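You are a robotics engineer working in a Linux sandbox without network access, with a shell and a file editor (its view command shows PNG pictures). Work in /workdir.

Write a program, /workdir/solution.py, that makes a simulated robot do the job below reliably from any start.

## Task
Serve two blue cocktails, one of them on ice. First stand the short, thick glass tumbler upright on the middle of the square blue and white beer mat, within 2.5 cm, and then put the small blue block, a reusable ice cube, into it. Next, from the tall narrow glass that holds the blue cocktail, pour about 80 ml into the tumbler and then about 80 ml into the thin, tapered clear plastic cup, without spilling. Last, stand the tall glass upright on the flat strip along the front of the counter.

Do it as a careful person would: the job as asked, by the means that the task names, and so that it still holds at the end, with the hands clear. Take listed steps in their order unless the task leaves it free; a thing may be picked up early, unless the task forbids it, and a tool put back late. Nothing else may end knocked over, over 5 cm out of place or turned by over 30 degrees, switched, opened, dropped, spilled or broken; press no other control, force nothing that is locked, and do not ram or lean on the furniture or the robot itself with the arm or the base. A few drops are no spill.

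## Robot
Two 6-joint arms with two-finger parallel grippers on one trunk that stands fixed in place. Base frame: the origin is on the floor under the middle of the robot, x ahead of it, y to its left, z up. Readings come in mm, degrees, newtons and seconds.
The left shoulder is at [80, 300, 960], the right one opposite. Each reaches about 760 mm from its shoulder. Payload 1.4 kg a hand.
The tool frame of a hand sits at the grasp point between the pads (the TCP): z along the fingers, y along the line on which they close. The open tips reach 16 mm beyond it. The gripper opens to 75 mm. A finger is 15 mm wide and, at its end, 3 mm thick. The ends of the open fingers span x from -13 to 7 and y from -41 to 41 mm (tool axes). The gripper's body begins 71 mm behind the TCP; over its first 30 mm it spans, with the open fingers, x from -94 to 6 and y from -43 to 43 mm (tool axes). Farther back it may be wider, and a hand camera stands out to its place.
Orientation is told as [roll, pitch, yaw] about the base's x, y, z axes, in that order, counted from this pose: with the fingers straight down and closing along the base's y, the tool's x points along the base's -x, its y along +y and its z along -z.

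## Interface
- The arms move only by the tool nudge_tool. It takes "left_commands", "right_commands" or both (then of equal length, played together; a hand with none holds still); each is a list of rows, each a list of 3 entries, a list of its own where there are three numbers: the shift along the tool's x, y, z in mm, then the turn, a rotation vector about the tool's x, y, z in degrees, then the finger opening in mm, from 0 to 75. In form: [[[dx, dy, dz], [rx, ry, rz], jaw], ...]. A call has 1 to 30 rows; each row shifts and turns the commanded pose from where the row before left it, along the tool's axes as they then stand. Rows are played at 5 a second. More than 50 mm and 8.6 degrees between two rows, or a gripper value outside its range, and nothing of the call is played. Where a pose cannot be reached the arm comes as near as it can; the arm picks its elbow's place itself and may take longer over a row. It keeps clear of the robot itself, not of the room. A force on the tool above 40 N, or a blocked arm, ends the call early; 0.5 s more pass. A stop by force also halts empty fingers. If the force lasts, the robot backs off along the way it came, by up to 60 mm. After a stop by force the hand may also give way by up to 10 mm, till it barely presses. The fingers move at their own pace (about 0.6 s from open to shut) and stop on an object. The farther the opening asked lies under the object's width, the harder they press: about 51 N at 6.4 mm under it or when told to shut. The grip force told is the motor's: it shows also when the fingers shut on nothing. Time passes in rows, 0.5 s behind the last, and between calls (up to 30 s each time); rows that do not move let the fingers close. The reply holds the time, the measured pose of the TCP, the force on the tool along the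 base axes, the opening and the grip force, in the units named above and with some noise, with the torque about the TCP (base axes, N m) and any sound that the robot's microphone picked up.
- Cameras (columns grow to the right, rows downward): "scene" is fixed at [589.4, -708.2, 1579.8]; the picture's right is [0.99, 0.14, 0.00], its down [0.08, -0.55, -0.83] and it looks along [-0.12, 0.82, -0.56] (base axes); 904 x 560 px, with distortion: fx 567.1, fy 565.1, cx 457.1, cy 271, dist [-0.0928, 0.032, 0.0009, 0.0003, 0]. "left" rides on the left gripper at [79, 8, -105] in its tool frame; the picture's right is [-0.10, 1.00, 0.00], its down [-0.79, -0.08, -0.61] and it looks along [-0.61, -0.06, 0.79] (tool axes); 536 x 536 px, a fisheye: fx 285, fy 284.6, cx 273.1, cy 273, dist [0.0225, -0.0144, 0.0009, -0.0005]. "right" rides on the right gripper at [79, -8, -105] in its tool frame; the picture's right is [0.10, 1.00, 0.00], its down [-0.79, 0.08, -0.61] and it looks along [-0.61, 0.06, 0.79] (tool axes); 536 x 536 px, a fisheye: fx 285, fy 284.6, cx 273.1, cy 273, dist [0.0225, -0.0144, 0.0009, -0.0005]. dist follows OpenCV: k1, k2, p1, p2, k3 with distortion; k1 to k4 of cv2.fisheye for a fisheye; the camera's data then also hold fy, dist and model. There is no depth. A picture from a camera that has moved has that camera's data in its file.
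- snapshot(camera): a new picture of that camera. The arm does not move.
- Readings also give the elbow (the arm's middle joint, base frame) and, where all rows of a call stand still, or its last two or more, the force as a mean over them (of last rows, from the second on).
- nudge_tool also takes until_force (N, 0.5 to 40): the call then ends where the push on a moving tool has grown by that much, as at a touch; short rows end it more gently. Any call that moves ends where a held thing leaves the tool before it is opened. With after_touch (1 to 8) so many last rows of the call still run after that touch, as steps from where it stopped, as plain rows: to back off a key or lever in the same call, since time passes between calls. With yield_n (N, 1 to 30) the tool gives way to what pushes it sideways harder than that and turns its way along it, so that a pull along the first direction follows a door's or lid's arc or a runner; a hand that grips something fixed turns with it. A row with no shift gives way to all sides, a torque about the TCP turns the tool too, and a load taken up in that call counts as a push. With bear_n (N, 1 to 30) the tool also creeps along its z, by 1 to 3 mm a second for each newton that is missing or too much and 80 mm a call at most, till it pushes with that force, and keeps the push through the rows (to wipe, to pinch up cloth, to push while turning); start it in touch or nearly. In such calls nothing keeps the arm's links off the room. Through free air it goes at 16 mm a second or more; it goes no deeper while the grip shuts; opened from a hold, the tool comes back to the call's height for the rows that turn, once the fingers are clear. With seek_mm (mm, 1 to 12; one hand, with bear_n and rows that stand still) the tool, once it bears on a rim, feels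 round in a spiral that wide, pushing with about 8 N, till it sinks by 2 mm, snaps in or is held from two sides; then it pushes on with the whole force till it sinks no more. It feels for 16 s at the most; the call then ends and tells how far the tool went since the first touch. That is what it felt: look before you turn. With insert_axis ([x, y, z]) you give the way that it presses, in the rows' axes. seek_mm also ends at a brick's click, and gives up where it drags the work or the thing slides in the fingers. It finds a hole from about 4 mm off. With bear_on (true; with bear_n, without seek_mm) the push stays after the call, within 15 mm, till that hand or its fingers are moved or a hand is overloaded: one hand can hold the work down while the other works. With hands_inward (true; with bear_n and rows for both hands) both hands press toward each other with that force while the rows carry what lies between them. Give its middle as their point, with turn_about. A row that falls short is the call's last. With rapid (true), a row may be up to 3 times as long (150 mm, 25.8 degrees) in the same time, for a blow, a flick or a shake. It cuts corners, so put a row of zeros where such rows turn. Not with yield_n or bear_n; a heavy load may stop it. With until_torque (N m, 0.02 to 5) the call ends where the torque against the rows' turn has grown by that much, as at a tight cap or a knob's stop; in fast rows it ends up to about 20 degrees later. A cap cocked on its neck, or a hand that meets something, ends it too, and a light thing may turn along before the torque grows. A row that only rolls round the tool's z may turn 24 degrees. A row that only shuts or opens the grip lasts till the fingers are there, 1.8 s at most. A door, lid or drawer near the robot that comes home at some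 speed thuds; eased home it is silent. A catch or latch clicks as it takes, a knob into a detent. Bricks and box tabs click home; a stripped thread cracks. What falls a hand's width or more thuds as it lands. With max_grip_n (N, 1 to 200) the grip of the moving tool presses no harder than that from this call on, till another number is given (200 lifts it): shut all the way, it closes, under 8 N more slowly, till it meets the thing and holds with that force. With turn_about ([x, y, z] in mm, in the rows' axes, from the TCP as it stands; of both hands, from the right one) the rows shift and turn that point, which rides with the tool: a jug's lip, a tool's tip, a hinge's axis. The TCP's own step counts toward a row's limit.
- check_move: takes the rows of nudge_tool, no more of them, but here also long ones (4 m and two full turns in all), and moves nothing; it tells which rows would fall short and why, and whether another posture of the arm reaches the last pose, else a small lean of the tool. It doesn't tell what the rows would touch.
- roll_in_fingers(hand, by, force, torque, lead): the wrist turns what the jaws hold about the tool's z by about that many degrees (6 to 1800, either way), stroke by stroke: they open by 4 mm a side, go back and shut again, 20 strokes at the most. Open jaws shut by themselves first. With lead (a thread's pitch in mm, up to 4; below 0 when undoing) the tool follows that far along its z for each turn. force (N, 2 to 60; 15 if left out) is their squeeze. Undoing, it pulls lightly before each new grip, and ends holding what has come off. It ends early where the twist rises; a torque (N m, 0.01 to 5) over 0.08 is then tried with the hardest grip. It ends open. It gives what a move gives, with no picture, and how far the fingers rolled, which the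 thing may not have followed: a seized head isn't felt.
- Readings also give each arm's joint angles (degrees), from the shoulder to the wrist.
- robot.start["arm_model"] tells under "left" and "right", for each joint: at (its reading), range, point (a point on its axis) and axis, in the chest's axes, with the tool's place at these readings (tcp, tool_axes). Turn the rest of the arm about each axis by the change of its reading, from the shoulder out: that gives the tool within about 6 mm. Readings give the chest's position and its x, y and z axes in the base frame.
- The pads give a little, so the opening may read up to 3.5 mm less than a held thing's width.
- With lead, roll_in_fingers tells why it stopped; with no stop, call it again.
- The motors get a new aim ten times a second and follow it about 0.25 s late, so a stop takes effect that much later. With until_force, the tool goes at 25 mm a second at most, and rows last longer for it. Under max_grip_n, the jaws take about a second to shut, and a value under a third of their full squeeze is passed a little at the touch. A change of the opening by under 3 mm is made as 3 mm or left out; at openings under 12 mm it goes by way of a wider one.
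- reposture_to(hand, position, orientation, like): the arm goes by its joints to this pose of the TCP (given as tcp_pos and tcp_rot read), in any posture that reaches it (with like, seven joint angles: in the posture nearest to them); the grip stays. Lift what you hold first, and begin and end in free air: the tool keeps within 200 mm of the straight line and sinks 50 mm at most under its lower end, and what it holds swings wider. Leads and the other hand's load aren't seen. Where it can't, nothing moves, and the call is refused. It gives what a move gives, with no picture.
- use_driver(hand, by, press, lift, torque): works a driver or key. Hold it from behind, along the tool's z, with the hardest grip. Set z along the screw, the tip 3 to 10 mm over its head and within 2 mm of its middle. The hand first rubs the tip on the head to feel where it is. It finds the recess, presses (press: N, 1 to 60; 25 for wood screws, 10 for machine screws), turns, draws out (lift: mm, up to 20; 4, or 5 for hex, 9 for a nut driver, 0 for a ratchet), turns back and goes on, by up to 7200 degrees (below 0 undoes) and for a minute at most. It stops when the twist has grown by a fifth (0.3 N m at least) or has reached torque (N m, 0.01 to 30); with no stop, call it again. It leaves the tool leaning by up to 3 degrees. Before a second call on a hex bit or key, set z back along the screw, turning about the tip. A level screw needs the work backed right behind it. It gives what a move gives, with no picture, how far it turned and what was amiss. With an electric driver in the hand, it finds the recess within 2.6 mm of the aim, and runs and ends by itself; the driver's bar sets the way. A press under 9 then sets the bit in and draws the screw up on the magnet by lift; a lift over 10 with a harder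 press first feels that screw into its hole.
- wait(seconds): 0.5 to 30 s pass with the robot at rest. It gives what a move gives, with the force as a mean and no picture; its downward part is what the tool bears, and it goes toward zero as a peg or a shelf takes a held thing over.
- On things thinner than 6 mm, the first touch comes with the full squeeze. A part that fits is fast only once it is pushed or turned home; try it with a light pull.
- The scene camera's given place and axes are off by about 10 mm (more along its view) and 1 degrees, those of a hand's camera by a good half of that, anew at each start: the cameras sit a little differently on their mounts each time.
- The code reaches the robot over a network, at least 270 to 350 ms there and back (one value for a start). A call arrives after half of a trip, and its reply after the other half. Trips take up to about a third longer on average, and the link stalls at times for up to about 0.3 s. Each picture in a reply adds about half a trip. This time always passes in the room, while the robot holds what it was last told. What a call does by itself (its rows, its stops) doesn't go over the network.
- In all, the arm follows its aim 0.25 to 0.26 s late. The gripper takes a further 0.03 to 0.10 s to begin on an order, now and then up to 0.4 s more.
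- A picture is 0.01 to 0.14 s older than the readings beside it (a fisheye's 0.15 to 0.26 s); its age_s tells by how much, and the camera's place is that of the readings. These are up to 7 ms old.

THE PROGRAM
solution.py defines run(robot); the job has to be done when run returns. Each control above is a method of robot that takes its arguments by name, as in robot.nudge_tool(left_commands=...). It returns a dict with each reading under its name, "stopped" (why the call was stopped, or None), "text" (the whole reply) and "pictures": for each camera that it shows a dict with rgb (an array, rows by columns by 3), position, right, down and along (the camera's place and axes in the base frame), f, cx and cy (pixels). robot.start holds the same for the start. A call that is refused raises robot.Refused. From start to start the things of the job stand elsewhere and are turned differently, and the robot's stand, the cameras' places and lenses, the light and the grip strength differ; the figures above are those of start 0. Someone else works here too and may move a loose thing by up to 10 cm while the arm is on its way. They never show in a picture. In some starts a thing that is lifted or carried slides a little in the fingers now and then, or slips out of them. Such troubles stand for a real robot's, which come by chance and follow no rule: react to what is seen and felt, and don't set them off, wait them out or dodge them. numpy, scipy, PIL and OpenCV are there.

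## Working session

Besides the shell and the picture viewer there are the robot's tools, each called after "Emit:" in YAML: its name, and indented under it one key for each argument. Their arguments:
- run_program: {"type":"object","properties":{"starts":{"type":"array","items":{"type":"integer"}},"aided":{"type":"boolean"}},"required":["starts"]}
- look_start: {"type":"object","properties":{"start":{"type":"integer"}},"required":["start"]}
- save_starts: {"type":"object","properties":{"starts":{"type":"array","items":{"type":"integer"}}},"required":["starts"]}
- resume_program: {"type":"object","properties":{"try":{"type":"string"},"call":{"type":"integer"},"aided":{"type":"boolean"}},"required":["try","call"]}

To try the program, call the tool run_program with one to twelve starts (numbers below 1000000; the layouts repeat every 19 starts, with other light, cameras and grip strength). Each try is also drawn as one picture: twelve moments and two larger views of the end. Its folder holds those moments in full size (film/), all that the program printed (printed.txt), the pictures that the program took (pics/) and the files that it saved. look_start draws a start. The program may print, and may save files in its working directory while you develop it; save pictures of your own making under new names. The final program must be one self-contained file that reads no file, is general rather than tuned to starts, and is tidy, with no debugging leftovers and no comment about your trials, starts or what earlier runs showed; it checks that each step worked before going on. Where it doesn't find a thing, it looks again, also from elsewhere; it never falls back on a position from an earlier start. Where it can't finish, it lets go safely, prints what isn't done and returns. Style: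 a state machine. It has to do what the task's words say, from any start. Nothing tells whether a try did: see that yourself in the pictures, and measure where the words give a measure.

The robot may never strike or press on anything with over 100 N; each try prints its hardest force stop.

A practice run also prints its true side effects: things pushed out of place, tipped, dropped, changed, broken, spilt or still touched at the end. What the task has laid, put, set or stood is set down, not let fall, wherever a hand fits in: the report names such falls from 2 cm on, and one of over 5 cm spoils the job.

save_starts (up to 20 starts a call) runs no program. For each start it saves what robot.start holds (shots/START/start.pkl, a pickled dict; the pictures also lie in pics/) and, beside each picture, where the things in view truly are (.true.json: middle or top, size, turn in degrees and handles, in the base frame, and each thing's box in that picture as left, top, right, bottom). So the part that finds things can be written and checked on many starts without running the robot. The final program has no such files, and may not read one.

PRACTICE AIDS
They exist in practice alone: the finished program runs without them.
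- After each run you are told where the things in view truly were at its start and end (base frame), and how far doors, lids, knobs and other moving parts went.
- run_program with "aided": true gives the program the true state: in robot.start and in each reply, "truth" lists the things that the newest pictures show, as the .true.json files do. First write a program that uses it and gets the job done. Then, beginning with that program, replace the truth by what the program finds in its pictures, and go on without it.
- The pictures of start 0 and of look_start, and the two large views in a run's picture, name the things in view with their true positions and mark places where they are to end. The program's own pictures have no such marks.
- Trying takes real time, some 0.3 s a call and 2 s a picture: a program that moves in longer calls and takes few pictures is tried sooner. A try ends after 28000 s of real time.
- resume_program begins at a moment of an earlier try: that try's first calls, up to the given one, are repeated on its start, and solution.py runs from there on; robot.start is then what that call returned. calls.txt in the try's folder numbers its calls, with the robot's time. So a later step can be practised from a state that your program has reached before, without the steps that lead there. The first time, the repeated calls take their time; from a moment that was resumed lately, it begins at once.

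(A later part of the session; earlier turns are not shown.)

```bash
cd /workdir; python3 summ.py 19 20 21 | cut -c1-150; python3 - <<'E'
import re
s=open('/workdir/src/c_shapes.py').read()
s=s.replace("np.array([50, 50, lift, 30, tilt, tilt], float)","np.array([50, 50, lift, shape.yaw_play, tilt, tilt], float)")
s=s.replace("    radius = height = 0.0\n","    radius = height = foot = 0.0\n    yaw_play = 30.0\n")
s=s.replace('''ring of its rim."""\n\n''','''ring of its rim."""\n\n    yaw_play = 0.001\n\n''')
open('/workdir/src/c_shapes.py','w').write(s)
E
cat > /tmp/t.py <<'E'
import sys; sys.path.insert(0,'/workdir/dev')
from util import *
M=module()
for s in shots():
    d,T=shot(s); v=M.View(d['pictures']['scene'])
    line=f'{s:3d} '
    for n,tn in (('tumbler','tumbler'),('glass','tall glass'),('cup','plastic cup')):
        sh=M.SHAPES[n]; t0=time.time()
        st,sl=(2,0.4) if n=='cup' else (3,0.8)
        c=M.search(v,sh,M.grid(np.arange(330,830,st),np.arange(-620,500,st),[900+sh.foot]),sl,8)
        r=sorted([M.fit(v,sh,p,(1.5,1,1),lift=15) for p in c],key=lambda r:-r[2])
        tr=np.array(T[tn]['centre'][:2])
        if n!='cup':
            off=r[0][0][:2]-tr
            uv=sh.drawn(v,r[0][0])[1]; cv2.polylines(v.usable,[np.rint(uv).astype(np.int32)],True,0,7)
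        lim=45 if n!='cup' else 14
        o=off if n=='cup' else 0
        good=[x for x in r if np.linalg.norm(x[0][:2]-tr-o)<lim]; bad=[x for x in r if np.linalg.norm(x[0][:2]-tr-o)>=lim]
        line+=f"| {n} "+(f"{(good[0][0][:3]-[*tr,900+sh.foot]).round(0)} {good[0][2]:.2f}" if good else 'MISS')+(f" bad {bad[0][2]:.2f} {(bad[0][0][:2]-tr).round()}" if bad else '')+f" {time.time()-t0:.1f}s "
    print(line)
E
python3 /tmp/t.py
```

```text
== 19 cam [ 254.2  709.  1565.7] [ 0.1862 -0.7631 -0.6189] 706.4 (560, 904, 3) L [306.5, 300.6, 884.8] R [306.4, -300.4, 884.5] chest [-0.1, -0.0, 960
    tumbler [488.0, 273.0, 946.0] [80.0, 78.0, 92.0] -110.0 [900.0, 992.0] None None
    beer mat [515.0, -81.0, 901.0] [94.0, 94.0, 2.0] 162.0 [900.0, 902.0] None None
    small block [526.0, 64.0, 922.0] [45.0, 45.0, 45.0] 73.0 [900.0, 945.0] None None
    tall glass [598.0, -195.0, 975.0] [64.0, 62.0, 150.0] -97.0 [900.0, 1050.0] None None
    plastic cup [700.0, -205.0, 933.0] [82.0, 80.0, 75.0] -90.0 [895.0, 970.0] None None
    counter front strip [510.0, 200.0, 900.0] [1900.0, 240.0] -90.0 None None None
    fifth cup carrier [701.0, -205.0, 886.0] None None None 334.8 [-1.0, -0.1, 0.0]
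== 20 cam [ 615.2 -645.  1725.2] [-0.1176  0.6767 -0.7268] 572.8 (560, 904, 3) L [307.7, 300.5, 885.3] R [299.6, -243.7, 884.4] chest [-0.1, 0.1, 959.
    tumbler [538.0, 125.0, 946.0] [80.0, 78.0, 92.0] -54.0 [900.0, 992.0] None None
    beer mat [560.0, -88.0, 901.0] [94.0, 94.0, 2.0] -93.0 [900.0, 902.0] None None
    small block [466.0, -113.0, 922.0] [45.0, 45.0, 45.0] -47.0 [900.0, 945.0] None None
    tall glass [478.0, -308.0, 975.0] [64.0, 62.0, 150.0] 36.0 [900.0, 1050.0] None None
    plastic cup [700.0, -255.0, 933.0] [82.0, 80.0, 75.0] -90.0 [895.0, 970.0] None None
    counter front strip [510.0, 150.0, 900.0] [1900.0, 240.0] -90.0 None None None
    fifth cup carrier [701.0, -255.0, 886.0] None None None 334.8 [-1.0, -0.1, 0.0]
== 21 cam [ 445.8 -595.1 1776.9] [ 0.0814  0.5897 -0.8035] 681.6 (560, 904, 3) L [305.8, 300.5, 885.7] R [306.6, -302.5, 884.6] chest [-0.1, 0.2, 960.
    tumbler [594.0, -20.0, 946.0] [80.0, 78.0, 92.0] 172.0 [900.0, 992.0] None None
    beer mat [561.0, -169.0, 901.0] [94.0, 94.0, 2.0] -99.0 [900.0, 902.0] None None
    small block [414.0, 22.0, 922.0] [45.0, 45.0, 45.0] 89.0 [900.0, 945.0] None None
    tall glass [466.0, -213.0, 975.0] [64.0, 62.0, 150.0] 96.0 [900.0, 1050.0] None None
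    plastic cup [700.0, -305.0, 933.0] [82.0, 80.0, 75.0] -90.0 [895.0, 970.0] None None
    counter front strip [510.0, 100.0, 900.0] [1900.0, 240.0] -90.0 None None None
    fifth cup carrier [701.0, -305.0, 886.0] None None None 334.8 [-1.0, -0.1, 0.0]
  0 | tumbler [11.  2. -1.] 0.72 bad 0.54 [ 211. -495.] 0.5s | glass [ 5.  2. -3.] 0.99 bad 0.47 [-62. -20.] 0.4s | cup [  6.  13. -17.] 0.72 bad 0.53 [ -2. 383.] 0.9s 
  1 | tumbler [-16.  -7. -15.] 1.00 bad 0.40 [ -15. -282.] 0.4s | glass [-14.  -1. -20.] 1.00 bad 0.42 [ 26. 117.] 0.4s | cup MISS bad 0.56 [ 59. 189.] 1.0s 
  2 | tumbler [ 10. -10.   1.] 0.95 bad 0.63 [ 109. -250.] 0.3s | glass [ 14. -16.   0.] 0.84 bad 0.67 [195. 142.] 0.4s | cup [ 16. -24.  -7.] 0.86 bad 0.48 [-17. 105.] 0.9s 
  3 | tumbler [ 5. -6. 25.] 1.00 bad 0.53 [ 107. -368.] 0.4s | glass [ 1. -2. 16.] 1.00 bad 0.41 [163. -38.] 0.4s | cup [3. 4. 4.] 0.69 bad 0.60 [-10. -30.] 0.8s 
  4 | tumbler [-5.  4. -6.] 0.97 bad 0.42 [ 106. -372.] 0.4s | glass [ -1.   5. -12.] 0.94 bad 0.46 [-55. 120.] 0.4s | cup [ -0.  15. -20.] 0.57 bad 0.64 [ -4. -16.] 1.0s 
  5 | tumbler [ 6. 15. 12.] 1.00 bad 0.45 [127. 103.] 0.4s | glass [ 5. 17. -2.] 0.95 bad 0.48 [ 95. 549.] 0.4s | cup MISS bad 0.54 [  8. 685.] 1.0s 
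  6 | tumbler [  9.  -7. -31.] 0.95 bad 0.56 [ 118. -497.] 0.4s | glass [ 10.  -5. -28.] 1.00 bad 0.48 [-123.  394.] 0.4s | cup MISS bad 0.53 [-67. 101.] 0.8s 
  7 | tumbler [ 7. -0. 12.] 1.00 bad 0.43 [ 125. -473.] 0.4s | glass [7. 2. 7.] 1.00 bad 0.42 [153.  15.] 0.4s | cup [11.  4.  2.] 0.65 bad 0.56 [ -5. -11.] 0.9s 
  8 | tumbler [-2.  2.  2.] 0.99 bad 0.43 [ 146. -619.] 0.4s | glass [ -2.   9. -14.] 0.99 bad 0.34 [ 112. -163.] 0.4s | cup [ -2.   9. -15.] 0.63 bad 0.51 [-33. 429.] 0.7s 
  9 | tumbler [-2. -2.  3.] 0.99 bad 0.52 [214.  31.] 0.4s | glass [-3.  2. -3.] 1.00 bad 0.49 [132. 318.] 0.4s | cup [-5.  4. -9.] 0.66 bad 0.55 [  6. 432.] 1.0s 
 10 | tumbler [  2.   1. -10.] 0.75 bad 0.44 [ -96. -222.] 0.4s | glass [  5.   4. -13.] 0.94 bad 0.52 [59. -8.] 0.5s | cup MISS bad 0.56 [-18. 185.] 1.0s 
 11 | tumbler [-16.   9. -19.] 0.95 bad 0.51 [ 199. -335.] 0.4s | glass [-10.   9. -16.] 1.00 bad 0.68 [269. 264.] 0.4s | cup [ -8.  19. -30.] 0.67 bad 0.52 [-104.   65.] 0.9s 
 12 | tumbler [23.  4. 11.] 0.98 bad 0.39 [339. -26.] 0.4s | glass [18.  3. 10.] 1.00 bad 0.46 [170. -71.] 0.4s | cup [25.  7.  7.] 0.71 bad 0.59 [126. 675.] 0.8s 
 13 | tumbler [16. -6.  2.] 1.00 bad 0.58 [ 126. -162.] 0.4s | glass [13. -3. -3.] 1.00 bad 0.47 [141.  78.] 0.4s | cup [ 10.   4. -14.] 0.73 bad 0.48 [ 39. 585.] 0.7s 
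 14 | tumbler [ 0. 13. -5.] 1.00 bad 0.49 [  68. -333.] 0.3s | glass [  4.  15. -12.] 0.93 bad 0.44 [241. -73.] 0.3s | cup [  7.  25. -26.] 0.67 bad 0.53 [-23. -22.] 0.7s 
 15 | tumbler [ 6. -3. 19.] 0.99 bad 0.58 [ -33. -146.] 0.4s | glass [ 9. -3. 19.] 1.00 bad 0.42 [ 152. -189.] 0.4s | cup MISS bad 0.69 [ 26. -24.] 1.1s 
 16 | tumbler [-4. -1. 31.] 1.00 bad 0.54 [  99. -285.] 0.4s | glass [ 2.  1. 21.] 0.99 bad 0.44 [117.  96.] 0.4s | cup [-3.  9. 10.] 0.74 bad 0.59 [ -3. -20.] 0.9s 
 17 | tumbler [ 7. 14. 11.] 1.00 bad 0.44 [ -60. -228.] 0.4s | glass [13.  8.  2.] 0.92 bad 0.44 [ 96. 210.] 0.4s | cup MISS bad 0.73 [23. -8.] 0.9s 
 18 | tumbler [ 8. -1. 16.] 0.99 bad 0.49 [ 129. -165.] 0.4s | glass [6. 3. 7.] 0.99 bad 0.44 [-216.  495.] 0.4s | cup [6. 5. 1.] 0.61 bad 0.54 [ 18. 431.] 0.8s 
 19 | tumbler [  9.  16. -13.] 0.66 bad 0.55 [ 205. -422.] 0.4s | glass [ 6. 32. -8.] 0.70 bad 0.52 [  8. 219.] 0.4s | cup MISS bad 0.81 [21.  3.] 1.0s 
 20 | tumbler [ -2. -15.  25.] 1.00 bad 0.51 [ 145. -438.] 0.4s | glass [ -0. -13.  18.] 1.00 bad 0.44 [205. -26.] 0.4s | cup [ 1. -5.  5.] 0.71 bad 0.58 [-13. -41.] 0.9s 
 21 | tumbler [-2. -7.  4.] 1.00 bad 0.64 [  94. -301.] 0.4s | glass [-1. -4. -2.] 1.00 bad 0.47 [ 186. -149.] 0.4s | cup [  2.   0. -14.] 0.77 bad 0.51 [-14. -17.] 0.9s 
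 22 | tumbler [-7.  6. -9.] 0.89 bad 0.51 [-36. -29.] 0.4s | glass [-3.  6. -9.] 0.76 bad 0.44 [ 47. 241.] 0.4s | cup [ -2.  -2. -19.] 0.66 bad 0.57 [ 74. 576.] 0.9s 
 23 | tumbler [ -0. -12.   1.] 0.94 bad 0.48 [ 120. -356.] 0.4s | glass [  5. -12.   2.] 1.00 bad 0.46 [147.  81.] 0.4s | cup [  2.  -1. -12.] 0.74 bad 0.71 [  4. -28.] 0.8s 
 24 | tumbler [-5.  2. 14.] 1.00 bad 0.40 [  97. -364.] 0.4s | glass [-3.  6. -1.] 0.98 bad 0.38 [ 61. 509.] 0.4s | cup [-4.  9. -1.] 0.59 bad 0.57 [-13. -20.] 1.0s 
 25 | tumbler [-1. 17. 13.] 1.00 bad 0.45 [132. 227.] 0.4s | glass [-10.  23.  -7.] 1.00 bad 0.45 [217. 554.] 0.4s | cup [-10.  23. -11.] 0.59 bad 0.50 [-67. 155.] 0.9s 
 26 | tumbler [  9. -13.  15.] 0.98 bad 0.45 [ 133. -477.] 0.4s | glass [  7. -10.  11.] 1.00 bad 0.45 [117.  -8.] 0.4s | cup [14. -7.  5.] 0.56 bad 0.56 [ 96. 651.] 0.8s 
 27 | tumbler [-10.  -6.   5.] 0.96 bad 0.46 [ 132. -250.] 0.4s | glass [-11.  -1.  -4.] 0.98 bad 0.46 [211. 452.] 0.4s | cup MISS bad 0.58 [ 18. 656.] 0.9s 
 28 | tumbler [-4.  0.  8.] 1.00 bad 0.40 [ 146. -399.] 0.4s | glass [-2.  3.  2.] 0.99 bad 0.46 [  9. -47.] 0.4s | cup [ 3.  5. -5.] 0.61 bad 0.48 [-55. 435.] 0.6s 
 29 | tumbler [-11.  19.   9.] 1.00 bad 0.63 [  91. -504.] 0.4s | glass [-9. 20. 13.] 0.87 bad 0.41 [ -73. -240.] 0.4s | cup MISS bad 0.76 [-12.   2.] 1.0s 
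 30 | tumbler [-17.  -8.  -2.] 0.99 bad 0.44 [345.  71.] 0.4s | glass [-15.  -3. -10.] 1.00 bad 0.74 [270. 468.] 0.4s | cup MISS bad 0.52 [-45. 172.] 0.9s 
 31 | tumbler [ 20.  -5. -22.] 0.96 bad 0.54 [ 243. -487.] 0.4s | glass [ 15.  -0. -24.] 0.99 bad 0.45 [49. 56.] 0.4s | cup [ 17.  -1. -24.] 0.71 bad 0.56 [-170.  107.] 0.9s 
 32 | tumbler [ 5. -8.  9.] 0.83 bad 0.49 [-154. -101.] 0.4s | glass [ 4. -6.  5.] 1.00 bad 0.40 [  50. -133.] 0.5s | cup MISS bad 0.61 [104. -18.] 0.9s 
 33 | tumbler [ -7. -17.  20.] 1.00 bad 0.47 [-120. -188.] 0.4s | glass [ -6. -13.  13.] 0.94 bad 0.39 [41. 41.] 0.4s | cup MISS bad 0.52 [ 118. -249.] 0.9s 
 34 | tumbler [-33.  -3.   5.] 0.99 bad 0.55 [  40. -472.] 0.5s | glass [-35.  -2.   3.] 1.00 bad 0.60 [371.  65.] 0.5s | cup MISS bad 0.81 [-34. -28.] 1.1s 
 35 | tumbler [  9. -10.  -3.] 0.94 bad 0.45 [  91. -272.] 0.5s | glass [11. -7. -8.] 1.00 bad 0.41 [30. 70.] 0.4s | cup [ 17.  -2. -17.] 0.68 bad 0.53 [ 59. 184.] 0.8s 
 36 | tumbler [ 15. -12.  -7.] 0.94 bad 0.45 [ 225. -477.] 0.4s | glass [ 10. -10.  -9.] 1.00 bad 0.40 [193. 353.] 0.5s | cup [ 10. -10. -14.] 0.58 bad 0.57 [ 22. 839.] 1.0s 
 37 | tumbler [ -4. -10.  -5.] 0.77 bad 0.54 [ 225. -368.] 0.4s | glass [ -6. -13.  -8.] 0.91 bad 0.45 [115. 257.] 0.4s | cup [ -8. -24. -15.] 0.74 bad 0.50 [29. 75.] 0.9s 
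 38 | tumbler [  0. -10.  10.] 0.89 bad 0.42 [227. -72.] 0.4s | glass [  3. -10.   8.] 0.99 bad 0.46 [126. 322.] 0.4s | cup [ 3. -9.  5.] 0.65 bad 0.47 [ 12. -24.] 0.8s 
```

```bash
cd /workdir; ls -la . dev src runs; cat src/a_head.py src/b_view.py
```

```text
.:
total 44
drwxr-xr-x  8 agent agent 4096 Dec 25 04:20 .
drwxr-xr-x 22 root  root  4096 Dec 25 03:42 ..
drwxr-xr-x  2 agent agent 4096 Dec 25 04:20 dev
drwxr-xr-x  2 agent agent 4096 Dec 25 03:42 pics
drwxr-xr-x  5 agent agent 4096 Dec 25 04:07 runs
drwxr-xr-x 41 agent agent 4096 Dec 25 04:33 shots
-rw-r--r--  1 agent agent 5643 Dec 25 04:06 solution.py
drwxr-xr-x  2 agent agent 4096 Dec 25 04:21 src
drwxr-xr-x  3 agent agent 4096 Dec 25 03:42 start0
-rw-r--r--  1 agent agent  543 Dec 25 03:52 summ.py

dev:
total 40
drwxr-xr-x 2 agent agent 4096 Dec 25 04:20 .
drwxr-xr-x 8 agent agent 4096 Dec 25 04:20 ..
-rw-r--r-- 1 agent agent 2077 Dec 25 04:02 base0.py
-rw-r--r-- 1 agent agent 4077 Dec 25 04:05 cam.py
-rw-r--r-- 1 agent agent  948 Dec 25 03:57 e1.py
-rw-r--r-- 1 agent agent 1473 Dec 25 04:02 e2.py
-rw-r--r-- 1 agent agent 1806 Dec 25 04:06 e3.py
-rw-r--r-- 1 agent agent 1760 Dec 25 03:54 kin.py
-rw-r--r-- 1 agent agent  773 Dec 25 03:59 mont.py
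-rw-r--r-- 1 agent agent 1264 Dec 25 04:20 util.py

runs:
total 20
drwxr-xr-x 5 agent agent 4096 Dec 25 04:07 .
drwxr-xr-x 8 agent agent 4096 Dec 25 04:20 ..
drwxr-xr-x 4 agent agent 4096 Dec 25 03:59 002_start0
drwxr-xr-x 4 agent agent 4096 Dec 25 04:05 003_start0
drwxr-xr-x 4 agent agent 4096 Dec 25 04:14 004_start0

src:
total 28
drwxr-xr-x 2 agent agent 4096 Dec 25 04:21 .
drwxr-xr-x 8 agent agent 4096 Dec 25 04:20 ..
-rw-r--r-- 1 agent agent 1169 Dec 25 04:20 a_head.py
-rw-r--r-- 1 agent agent 3739 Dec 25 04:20 b_view.py
-rw-r--r-- 1 agent agent 9374 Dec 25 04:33 c_shapes.py
"""Serve two blue cocktails, one of them on ice. Lengths are in mm, angles in degrees."""
import itertools

import cv2
import numpy as np
from scipy.spatial.transform import Rotation

UP = np.array([0.0, 0.0, 1.0])
FINGERS_DOWN = np.diag([-1.0, 1.0, -1.0])
COUNTER = 900.0


def turn(vector):
    """Rotation matrix for a rotation vector in degrees."""
    return cv2.Rodrigues(np.radians(np.asarray(vector, float)))[0]


def turn_vector(matrix):
    return Rotation.from_matrix(matrix).as_rotvec(degrees=True)


def heading(azimuth):
    a = np.radians(azimuth)
    return np.stack([np.cos(a), np.sin(a), np.zeros_like(a)], -1)


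def bearing(vector):
    return float(np.degrees(np.arctan2(vector[1], vector[0])))


def flat_distance(a, b):
    return float(np.hypot(a[0] - b[0], a[1] - b[1]))


def at_height(point, z):
    return np.array([point[0], point[1], z], float)


def attitude(azimuth, pitch):
    """Tool axes with the fingers `pitch` off straight down, pointing towards `azimuth`."""
    return turn([0, 0, azimuth]) @ turn([0, -pitch, 0]) @ FINGERS_DOWN


def unit(vectors):
    return vectors / (np.linalg.norm(vectors, axis=-1, keepdims=True) + 1e-12)


# ---------------------------------------------------------------- pictures

def sample(image, pixels):
    """Bilinear values of a one-channel picture at an array of pixel positions."""
    grid = np.ascontiguousarray(pixels, np.float32).reshape(-1, pixels.shape[-2], 2)
    parts = [cv2.remap(image, grid[i:i + 30000], None, cv2.INTER_LINEAR, borderMode=cv2.BORDER_REPLICATE)
             for i in range(0, len(grid), 30000)]
    return np.concatenate(parts).reshape(pixels.shape[:-1])


class View:
    """One picture with its lens, its pose and the channels in which things are sought."""

    def __init__(self, picture):
        self.position = np.array(picture["position"], float)
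        u, _, vt = np.linalg.svd(np.array([picture["right"], picture["down"], picture["along"]], float).T)
        self.axes = u @ vt
        self.focal = np.array([picture["f"], picture.get("fy", picture["f"])], float)
        self.middle = np.array([picture["cx"], picture["cy"]], float)
        self.dist = np.array(picture.get("dist", np.zeros(5)), float)
        self.fisheye = picture.get("model") == "fisheye"
        self.rgb = np.asarray(picture["rgb"])[..., :3].astype(np.float32)
        self.size = np.array(self.rgb.shape[1::-1])
        smooth = cv2.GaussianBlur(self.rgb, (0, 0), 0.6)
        red, green, blue = cv2.split(smooth)
        self.channels = {
            "dark": -np.log(smooth.mean(2) + 12),
            "blue": (blue - red) / (blue + red + 25),
            "not red": -red / (cv2.dilate(cv2.blur(red, (5, 5)), np.ones((15, 15))) + 20),
        }
        self.usable = np.zeros(self.rgb.shape[:2], np.uint8)
        self.usable[3:-3, 3:-3] = 1
        if self.fisheye:
            lit = cv2.blur(self.rgb.max(2), (3, 3)) > 5
            rows, cols = np.indices(lit.shape)
            outer = np.hypot(cols - self.middle[0], rows - self.middle[1]) > 0.5 * self.size[0]
            self.usable[cv2.dilate((outer & ~lit).astype(np.uint8), np.ones((11, 11))) > 0] = 0

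    def lens(self, points):
        """Pixels of points given in the camera's axes."""
        x, y, z = np.moveaxis(points, -1, 0)
        k = self.dist
        if self.fisheye:
            r = np.hypot(x, y) + 1e-9
            t = np.arctan2(r, z)
            s = t * t
            gain = t * (1 + s * (k[0] + s * (k[1] + s * (k[2] + s * k[3])))) / r
            a, b = x * gain, y * gain
        else:
            z = np.maximum(z, 1.0)
            x, y = x / z, y / z
            s = np.minimum(x * x + y * y, 2.0)
            gain = 1 + s * (k[0] + s * (k[1] + s * k[4]))
            a = x * gain + 2 * k[2] * x * y + k[3] * (s + 2 * x * x)
            b = y * gain + k[2] * (s + 2 * y * y) + 2 * k[3] * x * y
        return np.stack([a, b], -1) * self.focal + self.middle

    def project(self, points):
        return self.lens((points - self.position) @ self.axes)

    def rays(self, pixels):
        """Unit directions, in the base frame, of the rays through pixels."""
        wanted = (np.asarray(pixels, float) - self.middle) / self.focal
        flat = wanted.copy()
        for _ in range(8):
            r = np.linalg.norm(flat, axis=-1, keepdims=True) + 1e-12
            if self.fisheye:
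                ray = np.concatenate([flat / r * np.sin(r), np.cos(r)], -1)
            else:
                ray = np.concatenate([flat, np.ones_like(r)], -1)
            flat = flat + wanted - (self.lens(ray) - self.middle) / self.focal
        return unit(ray) @ self.axes.T

    def sees(self, pixels):
        index = np.clip(np.rint(pixels).astype(int), 0, self.size - 1)
        return self.usable[index[..., 1], index[..., 0]] > 0

    def pixel_size(self, point):
        return float(np.linalg.norm(point - self.position) / self.focal[0])
```

```bash
cd /workdir; cat src/c_shapes.py; cat dev/util.py dev/kin.py dev/base0.py
```

```text
# ---------------------------------------------------------------- shapes and their outlines

class Shape:
    """A thing standing on the counter. Its place is (x, y, z of its foot, yaw)."""

    channel = "dark"
    line_width = 0.0      # width of the line that is traced; 0 for a step edge
    contrast = 0.1        # a response of this size counts as clearly seen
    radius = height = foot = 0.0
    yaw_play = 30.0

    def outline(self, eye):
        """Points and tangents of the outline, in the thing's own axes, seen from `eye`."""
        raise NotImplementedError

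    def drawn(self, view, place):
        """The outline in the base frame, with its pixels and their normals."""
        spin = turn([0, 0, place[3]])
        points, tangents = self.outline((view.position - place[:3]) @ spin)
        points, tangents = points @ spin.T + place[:3], tangents @ spin.T
        pixels = view.project(points)
        along = unit(view.project(points + 0.1 * tangents) - pixels)
        return points, pixels, np.stack([-along[:, 1], along[:, 0]], -1)


class Vessel(Shape):
    """A glass or cup, recognised by the dark ring of its rim."""

    yaw_play = 0.001

    def __init__(self, radius, height, ring, line_width, contrast, foot=0.0):
        self.radius, self.height, self.ring, self.foot = radius, height, ring, foot
        self.line_width, self.contrast = line_width, contrast

    def outline(self, eye, count=72):
        angles = np.arange(count) * 360.0 / count
        return self.ring * heading(angles) + (self.height - 0.5) * UP, heading(angles + 90)


class Mat(Shape):
    """The beer mat, recognised by its printed blue frame."""

    channel, line_width, contrast = "blue", 5.0, 0.12
    radius, height, foot, frame = 66.0, 2.0, 0.0, 39.9

    def outline(self, eye):
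        out = heading(np.repeat(np.arange(4) * 90.0, 12))
        along = np.cross(UP, out)
        return self.frame * out + np.tile(np.linspace(-31, 31, 12), 4)[:, None] * along + self.height * UP, along


class Cube(Shape):
    """The ice cube, recognised by its blue silhouette."""

    channel, contrast = "not red", 0.12
    radius, height, foot, half, rounding = 32.0, 45.0, 0.0, 22.5, 1.8

    def outline(self, eye):
        middle, core = self.half * UP, self.half - self.rounding
        points, tangents = [], []
        for i, j in itertools.combinations(range(3), 2):
            for a, b in itertools.product((-1, 1), repeat=2):
                first, second = a * np.eye(3)[i], b * np.eye(3)[j]
                facing = [(eye - middle) @ n > self.half for n in (first, second)]
                if facing[0] == facing[1]:
                    continue
                along, edge = np.cross(first, second), middle + core * (first + second)
                out = unit(np.cross(along, edge - eye))
                if out @ (first + second) < 0:
                    along, out = -along, -out
                points.append(edge + self.rounding * out + np.linspace(-18, 18, 12)[:, None] * along)
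                tangents.append(np.tile(-along, (12, 1)))
        return np.concatenate(points), np.concatenate(tangents)


TUMBLER = Vessel(radius=40.0, height=92.0, ring=38.6, line_width=2.8, contrast=0.15)
GLASS = Vessel(radius=32.0, height=150.0, ring=31.0, line_width=2.0, contrast=0.15)
CUP = Vessel(radius=41.0, height=75.0, ring=41.0, line_width=1.2, contrast=0.04, foot=-5.0)
MAT, CUBE = Mat(), Cube()
SHAPES = {"tumbler": TUMBLER, "glass": GLASS, "cup": CUP, "mat": MAT, "cube": CUBE}


def line_reach(view, shape, place):
    """Pixels from the middle of a shape's line to its clear background."""
    return 0.5 * shape.line_width / view.pixel_size(place[:3] + shape.height * UP) + 1.6


def trace(view, channel, pixels, normals, reach, flank, contrast):
    """For each outline point: the offset along its normal to the best line or edge, and its strength."""
    side = max(2, int(round(2 * flank)))
    steps = np.arange(-int(2 * reach) - side - 1, int(2 * reach) + side + 2) / 2
    along = np.stack([normals[:, 1], -normals[:, 0]], -1)
    path = pixels[:, None] + steps[None, :, None] * normals[:, None]
    profile = sum(sample(view.channels[channel], path + k * along[:, None]) for k in (-1, 0, 1)) / 3
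    before, here, after = profile[:, :-2 * side], profile[:, side:-side], profile[:, 2 * side:]
    steps = steps[side:-side]
    if flank:
        response, strength = here - (before + after) / 2, here - np.maximum(before, after)
    else:
        response = strength = before - after
    merit = (response + strength) * (1 - 0.3 * (steps / (reach + 1)) ** 2)
    best = 1 + np.argmax(merit[:, 1:-1], 1)
    rows = np.arange(len(best))
    low, top, high = (response[rows, best + k] for k in (-1, 0, 1))
    fine = np.clip((high - low) / (2 * np.maximum(2 * top - low - high, 1e-6)), -1, 1)
    return steps[best] + fine / 2, np.clip(strength[rows, best] / contrast, 0, 1) * view.sees(pixels)


def solve(residuals, start, weights, spread, centre, scale):
    """Robust least squares; each unknown is also drawn to `centre` with the given spread."""
    x = np.array(start, float)
    for _ in range(4):
        r = residuals(x)
        slope = np.stack([(residuals(x + 0.01 * e) - r) / 0.01 for e in np.eye(len(x))], 1)
        w = weights / (1 + (r / scale) ** 2) ** 2 / scale ** 2
        x -= np.linalg.solve(slope.T @ (slope * w[:, None]) + np.diag(spread ** -2.0),
                             slope.T @ (w * r) + (x - centre) * spread ** -2.0)
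    return x


def fit(view, shape, place, reaches, tilt=0.01, lift=0.01):
    """Fits a shape's outline to a picture.

    The thing may also seem tilted and raised by about `tilt` and `lift`, as it does from a camera whose pose is off.
    Returns its place, the seeming tilt as a rotation vector, and the share of the outline that was found.
    """
    x = np.r_[place, 0.0, 0.0]
    centre, spread = x.copy(), np.array([50, 50, lift, shape.yaw_play, tilt, tilt], float)
    hub = shape.height * UP

    def posed(local, x):
        return (local - hub) @ (turn([x[4], x[5], 0]) @ turn([0, 0, x[3]])).T + hub + x[:3]

    for reach in reaches:
        frame = turn([x[4], x[5], 0]) @ turn([0, 0, x[3]])
        local, tangents = shape.outline((view.position - x[:3] - hub) @ frame + hub)
        pixels = view.project(posed(local, x))
        along = unit(view.project(posed(local + 0.1 * tangents, x)) - pixels)
        normals = np.stack([-along[:, 1], along[:, 0]], -1)
        flank = line_reach(view, shape, x) if shape.line_width else 0
        offsets, weights = trace(view, shape.channel, pixels, normals, reach, flank, shape.contrast)
        targets = pixels + offsets[:, None] * normals

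        def residuals(x):
            return np.sum((view.project(posed(local, x)) - targets) * normals, 1)

        x = solve(residuals, x, weights, spread, centre, 0.5 + 0.3 * reach)
    return x[:4], np.array([x[4], x[5], 0.0]), float(np.mean(weights * (np.abs(residuals(x)) < 1.0)))


def line_maps(view, shape, flank, slack, window):
    """How clearly a line runs through each pixel of a window, for twelve directions."""
    (left, top), (right, bottom) = window
    image = view.channels[shape.channel][top:bottom, left:right]
    maps = []

    def shifted(picture, by):
        return cv2.warpAffine(picture, np.float32([[1, 0, by[0]], [0, 1, by[1]]]), picture.shape[::-1],
                              borderMode=cv2.BORDER_REPLICATE)

    for normal in heading(np.arange(12) * 15.0)[:, :2]:
        along = 1.3 * np.array([normal[1], -normal[0]])
        smooth = (image + shifted(image, along) + shifted(image, -along)) / 3
        ridge = smooth - np.maximum(shifted(smooth, flank * normal), shifted(smooth, -flank * normal))
        ridge = np.clip(ridge / shape.contrast, 0, 1)
        maps.append(np.max([shifted(ridge, k * normal) for k in np.linspace(-slack, slack, 2 * int(slack) + 3)], 0))
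    return np.stack(maps) * view.usable[top:bottom, left:right]


def search(view, shape, places, slack, count):
    """The `count` most promising and mutually distinct of many places for a shape that is drawn in lines."""
    places = places[view.sees(view.project(places[:, :3] + shape.height * UP))]
    if not len(places):
        return []
    local, tangents = (part[::2] for part in shape.outline(None))
    forward, left = heading(places[:, 3])[:, None], heading(places[:, 3] + 90)[:, None]
    points = places[:, None, :3] + local[:, :1] * forward + local[:, 1:2] * left + local[:, 2:] * UP
    pixels = view.project(points.astype(np.float32))
    along = np.roll(pixels, -1, 1) - np.roll(pixels, 1, 1)
    direction = np.rint(np.degrees(np.arctan2(along[..., 0], -along[..., 1])) / 15).astype(int) % 12
    index = np.clip(np.rint(pixels).astype(int), 0, view.size - 1)
    window = np.maximum(index.min((0, 1)) - 8, 0), np.minimum(index.max((0, 1)) + 8, view.size)
    maps = line_maps(view, shape, line_reach(view, shape, np.median(places, 0)), slack, window)
    index -= window[0]
    scores = maps[direction, index[..., 1], index[..., 0]].mean(1)
    best = []
    for _ in range(count):
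        best.append(places[np.argmax(scores)])
        scores[np.linalg.norm(places[:, :3] - best[-1][:3], axis=1) < 9] = -1
    return best


def grid(xs, ys, zs, yaws=(0.0,)):
    return np.stack(np.meshgrid(xs, ys, zs, yaws, indexing="ij"), -1).reshape(-1, 4).astype(float)
import sys,os,json,glob,pickle,time,types
import numpy as np, cv2
np.set_printoptions(precision=2,suppress=True,linewidth=220)
def build(upto='zz'):
    fs=[f for f in sorted(glob.glob('/workdir/src/*.py')) if os.path.basename(f)<=upto]
    return ''.join(open(f).read() for f in fs)
def module(upto='zz'):
    src=build(upto); open('/tmp/built.py','w').write(src)
    m=types.ModuleType('sol'); exec(compile(src,'/tmp/built.py','exec'),m.__dict__); return m
from cam import load,runpics,save,curves,circ,seg,rpy2R,R2rpy
def shot(s):
    d=pickle.load(open(f'/workdir/shots/{s}/start.pkl','rb'))
    T={t['name']:t for t in json.load(open(f'/workdir/shots/{s}/pics/000_scene.true.json'))['things']}
    return d,T
def shots(): return sorted(int(os.path.basename(p)) for p in glob.glob('/workdir/shots/*'))
def big(v,S=2): return cv2.resize(np.clip(v.rgb,0,255).astype(np.uint8),None,fx=S,fy=S,interpolation=cv2.INTER_CUBIC)
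def dots(im,uv,S=2,col=(255,0,0),r=1):
    for p in np.reshape(uv,(-1,2)):
        if np.all(np.abs(p)<5000): cv2.circle(im,tuple(np.round(((p+.5)*S-.5)*16).astype(int)),int(r*16),col,-1,cv2.LINE_AA,4)
    return im
def label(im,t):
    im=np.ascontiguousarray(im); cv2.putText(im,str(t),(3,13),0,0.45,(255,255,0),1,cv2.LINE_AA); return im
import numpy as np
from scipy.spatial.transform import Rotation as Rot
R0=np.diag([-1.,1.,-1.])
def rpy2R(r): return Rot.from_euler('xyz',r,degrees=True).as_matrix()@R0
def R2rpy(R): return Rot.from_matrix(R@R0).as_euler('xyz',degrees=True)
def rv(v):
    v=np.asarray(v,float); a=np.linalg.norm(v)
    if a<1e-12: return np.eye(3)
    k=v/a; K=np.array([[0,-k[2],k[1]],[k[2],0,-k[0]],[-k[1],k[0],0]])
    return np.eye(3)+np.sin(a)*K+(1-np.cos(a))*K@K
class Arm:
    def __init__(s,m,chest):
        s.idx=[i for i in range(7) if np.linalg.norm(m['axis'][i])>0.5]
        s.at=np.radians([m['at'][i] for i in s.idx])
        s.rng=np.radians([m['range'][i] for i in s.idx])
        s.pt=np.array([m['point'][i] for i in s.idx])+chest
        s.ax=np.array([m['axis'][i] for i in s.idx]); s.ax/=np.linalg.norm(s.ax,axis=1)[:,None]
        s.tcp=np.array(m['tcp'])+chest
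        s.R=np.array(m['tool_axes']).T
    def fk(s,q,full=False):
        R=np.eye(3); t=np.zeros(3); P=[];A=[]
        for i in range(6):
            P.append(R@s.pt[i]+t); A.append(R@s.ax[i])
            Ri=rv(s.ax[i]*(q[i]-s.at[i]))
            t=t+R@(s.pt[i]-Ri@s.pt[i]); R=R@Ri
        p=R@s.tcp+t
        if full: return p,R@s.R,np.array(P),np.array(A)
        return p,R@s.R
    def ik(s,p,R,q0=None,it=60):
        q=s.at.copy() if q0 is None else np.array(q0,float)
        for k in range(it):
            pp,RR,P,A=s.fk(q,True)
            e=np.r_[p-pp,200*Rot.from_matrix(R@RR.T).as_rotvec()]
            if np.linalg.norm(e)<0.05: break
            J=np.vstack([np.cross(A,pp-P).T,200*A.T])
            dq=np.linalg.solve(J.T@J+25*np.eye(6),J.T@e)
            dq*=min(1,0.4/np.abs(dq).max())
            q=np.clip(q+dq,s.rng[:,0],s.rng[:,1])
        return q,np.linalg.norm(e)
import pickle, time
class Hand:
    def __init__(s,robot,name):
        s.r=robot; s.n=name; st=robot.start
        s.arm=Arm(st['arm_model'][name],np.array([0,0,960.])) if 'arm_model' in st else None
        s.p=np.array(st[name+'_tcp_pos']); s.R=rpy2R(st[name+'_tcp_rot']); s.jaw=st[name+'_grip_width']; s.last=st
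    def meas(s): return np.array(s.last[s.n+'_tcp_pos']),rpy2R(s.last[s.n+'_tcp_rot'])
    def rows(s,poses,step=25,turn=6):
        rows=[]; p,R=s.p,s.R
        for (p1,R1) in poses:
            p1=np.array(p1,float)
            w=Rot.from_matrix(R.T@R1).as_rotvec()
            n=max(1,int(np.ceil(max(np.linalg.norm(p1-p)/step,np.degrees(np.linalg.norm(w))/turn))))
            p0,Ra=p,R
            for k in range(1,n+1):
                pk=p0+(p1-p0)*k/n; Rk=Ra@rv(w*k/n)
                rows.append([(R.T@(pk-p)).tolist(),np.degrees(w/n).tolist(),float(s.jaw)])
                p,R=pk,Rk
        return rows,p,R
    def go(s,*poses,step=25,turn=6,**kw):
        rows,p,R=s.rows(poses,step,turn)
        for i in range(0,len(rows),30):
            s.last=s.r.nudge_tool(**{s.n+'_commands':rows[i:i+30]},**kw)
            rec(s.last)
            if s.last['stopped']: print('STOP',s.last['stopped']); break
        s.p,s.R=p,R
        m,Rm=s.meas()
        print(s.n,'t',s.last['time'],'cmd',s.p.round(1),R2rpy(s.R).round(1),'err',(m-s.p).round(1),np.degrees(Rot.from_matrix(Rm@s.R.T).as_rotvec()).round(1),'F',s.last[s.n+'_contact_force'],'w',s.last[s.n+'_grip_width'])
        return s.last
LOG=[]
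def rec(r):
    LOG.append({k:(v if k!='pictures' else {c:{a:b for a,b in pc.items() if a!='rgb'} for c,pc in v.items()}) for k,v in r.items()})
    pickle.dump(LOG,open('log.pkl','wb'))
def ori(az,pitch,roll=0):
    return rv([0,0,np.radians(az)])@rv([np.radians(roll),0,0])@rpy2R([0,-pitch,0])
def truth(r,name):
    for t in r.get('truth',[]):
        if t['name']==name: return t
def snap(robot,cam,tag=''):
    r=robot.snapshot(camera=cam); r['tag']=tag; rec(r); return r
def fwd(az): return np.array([np.cos(np.radians(az)),np.sin(np.radians(az)),0])
```

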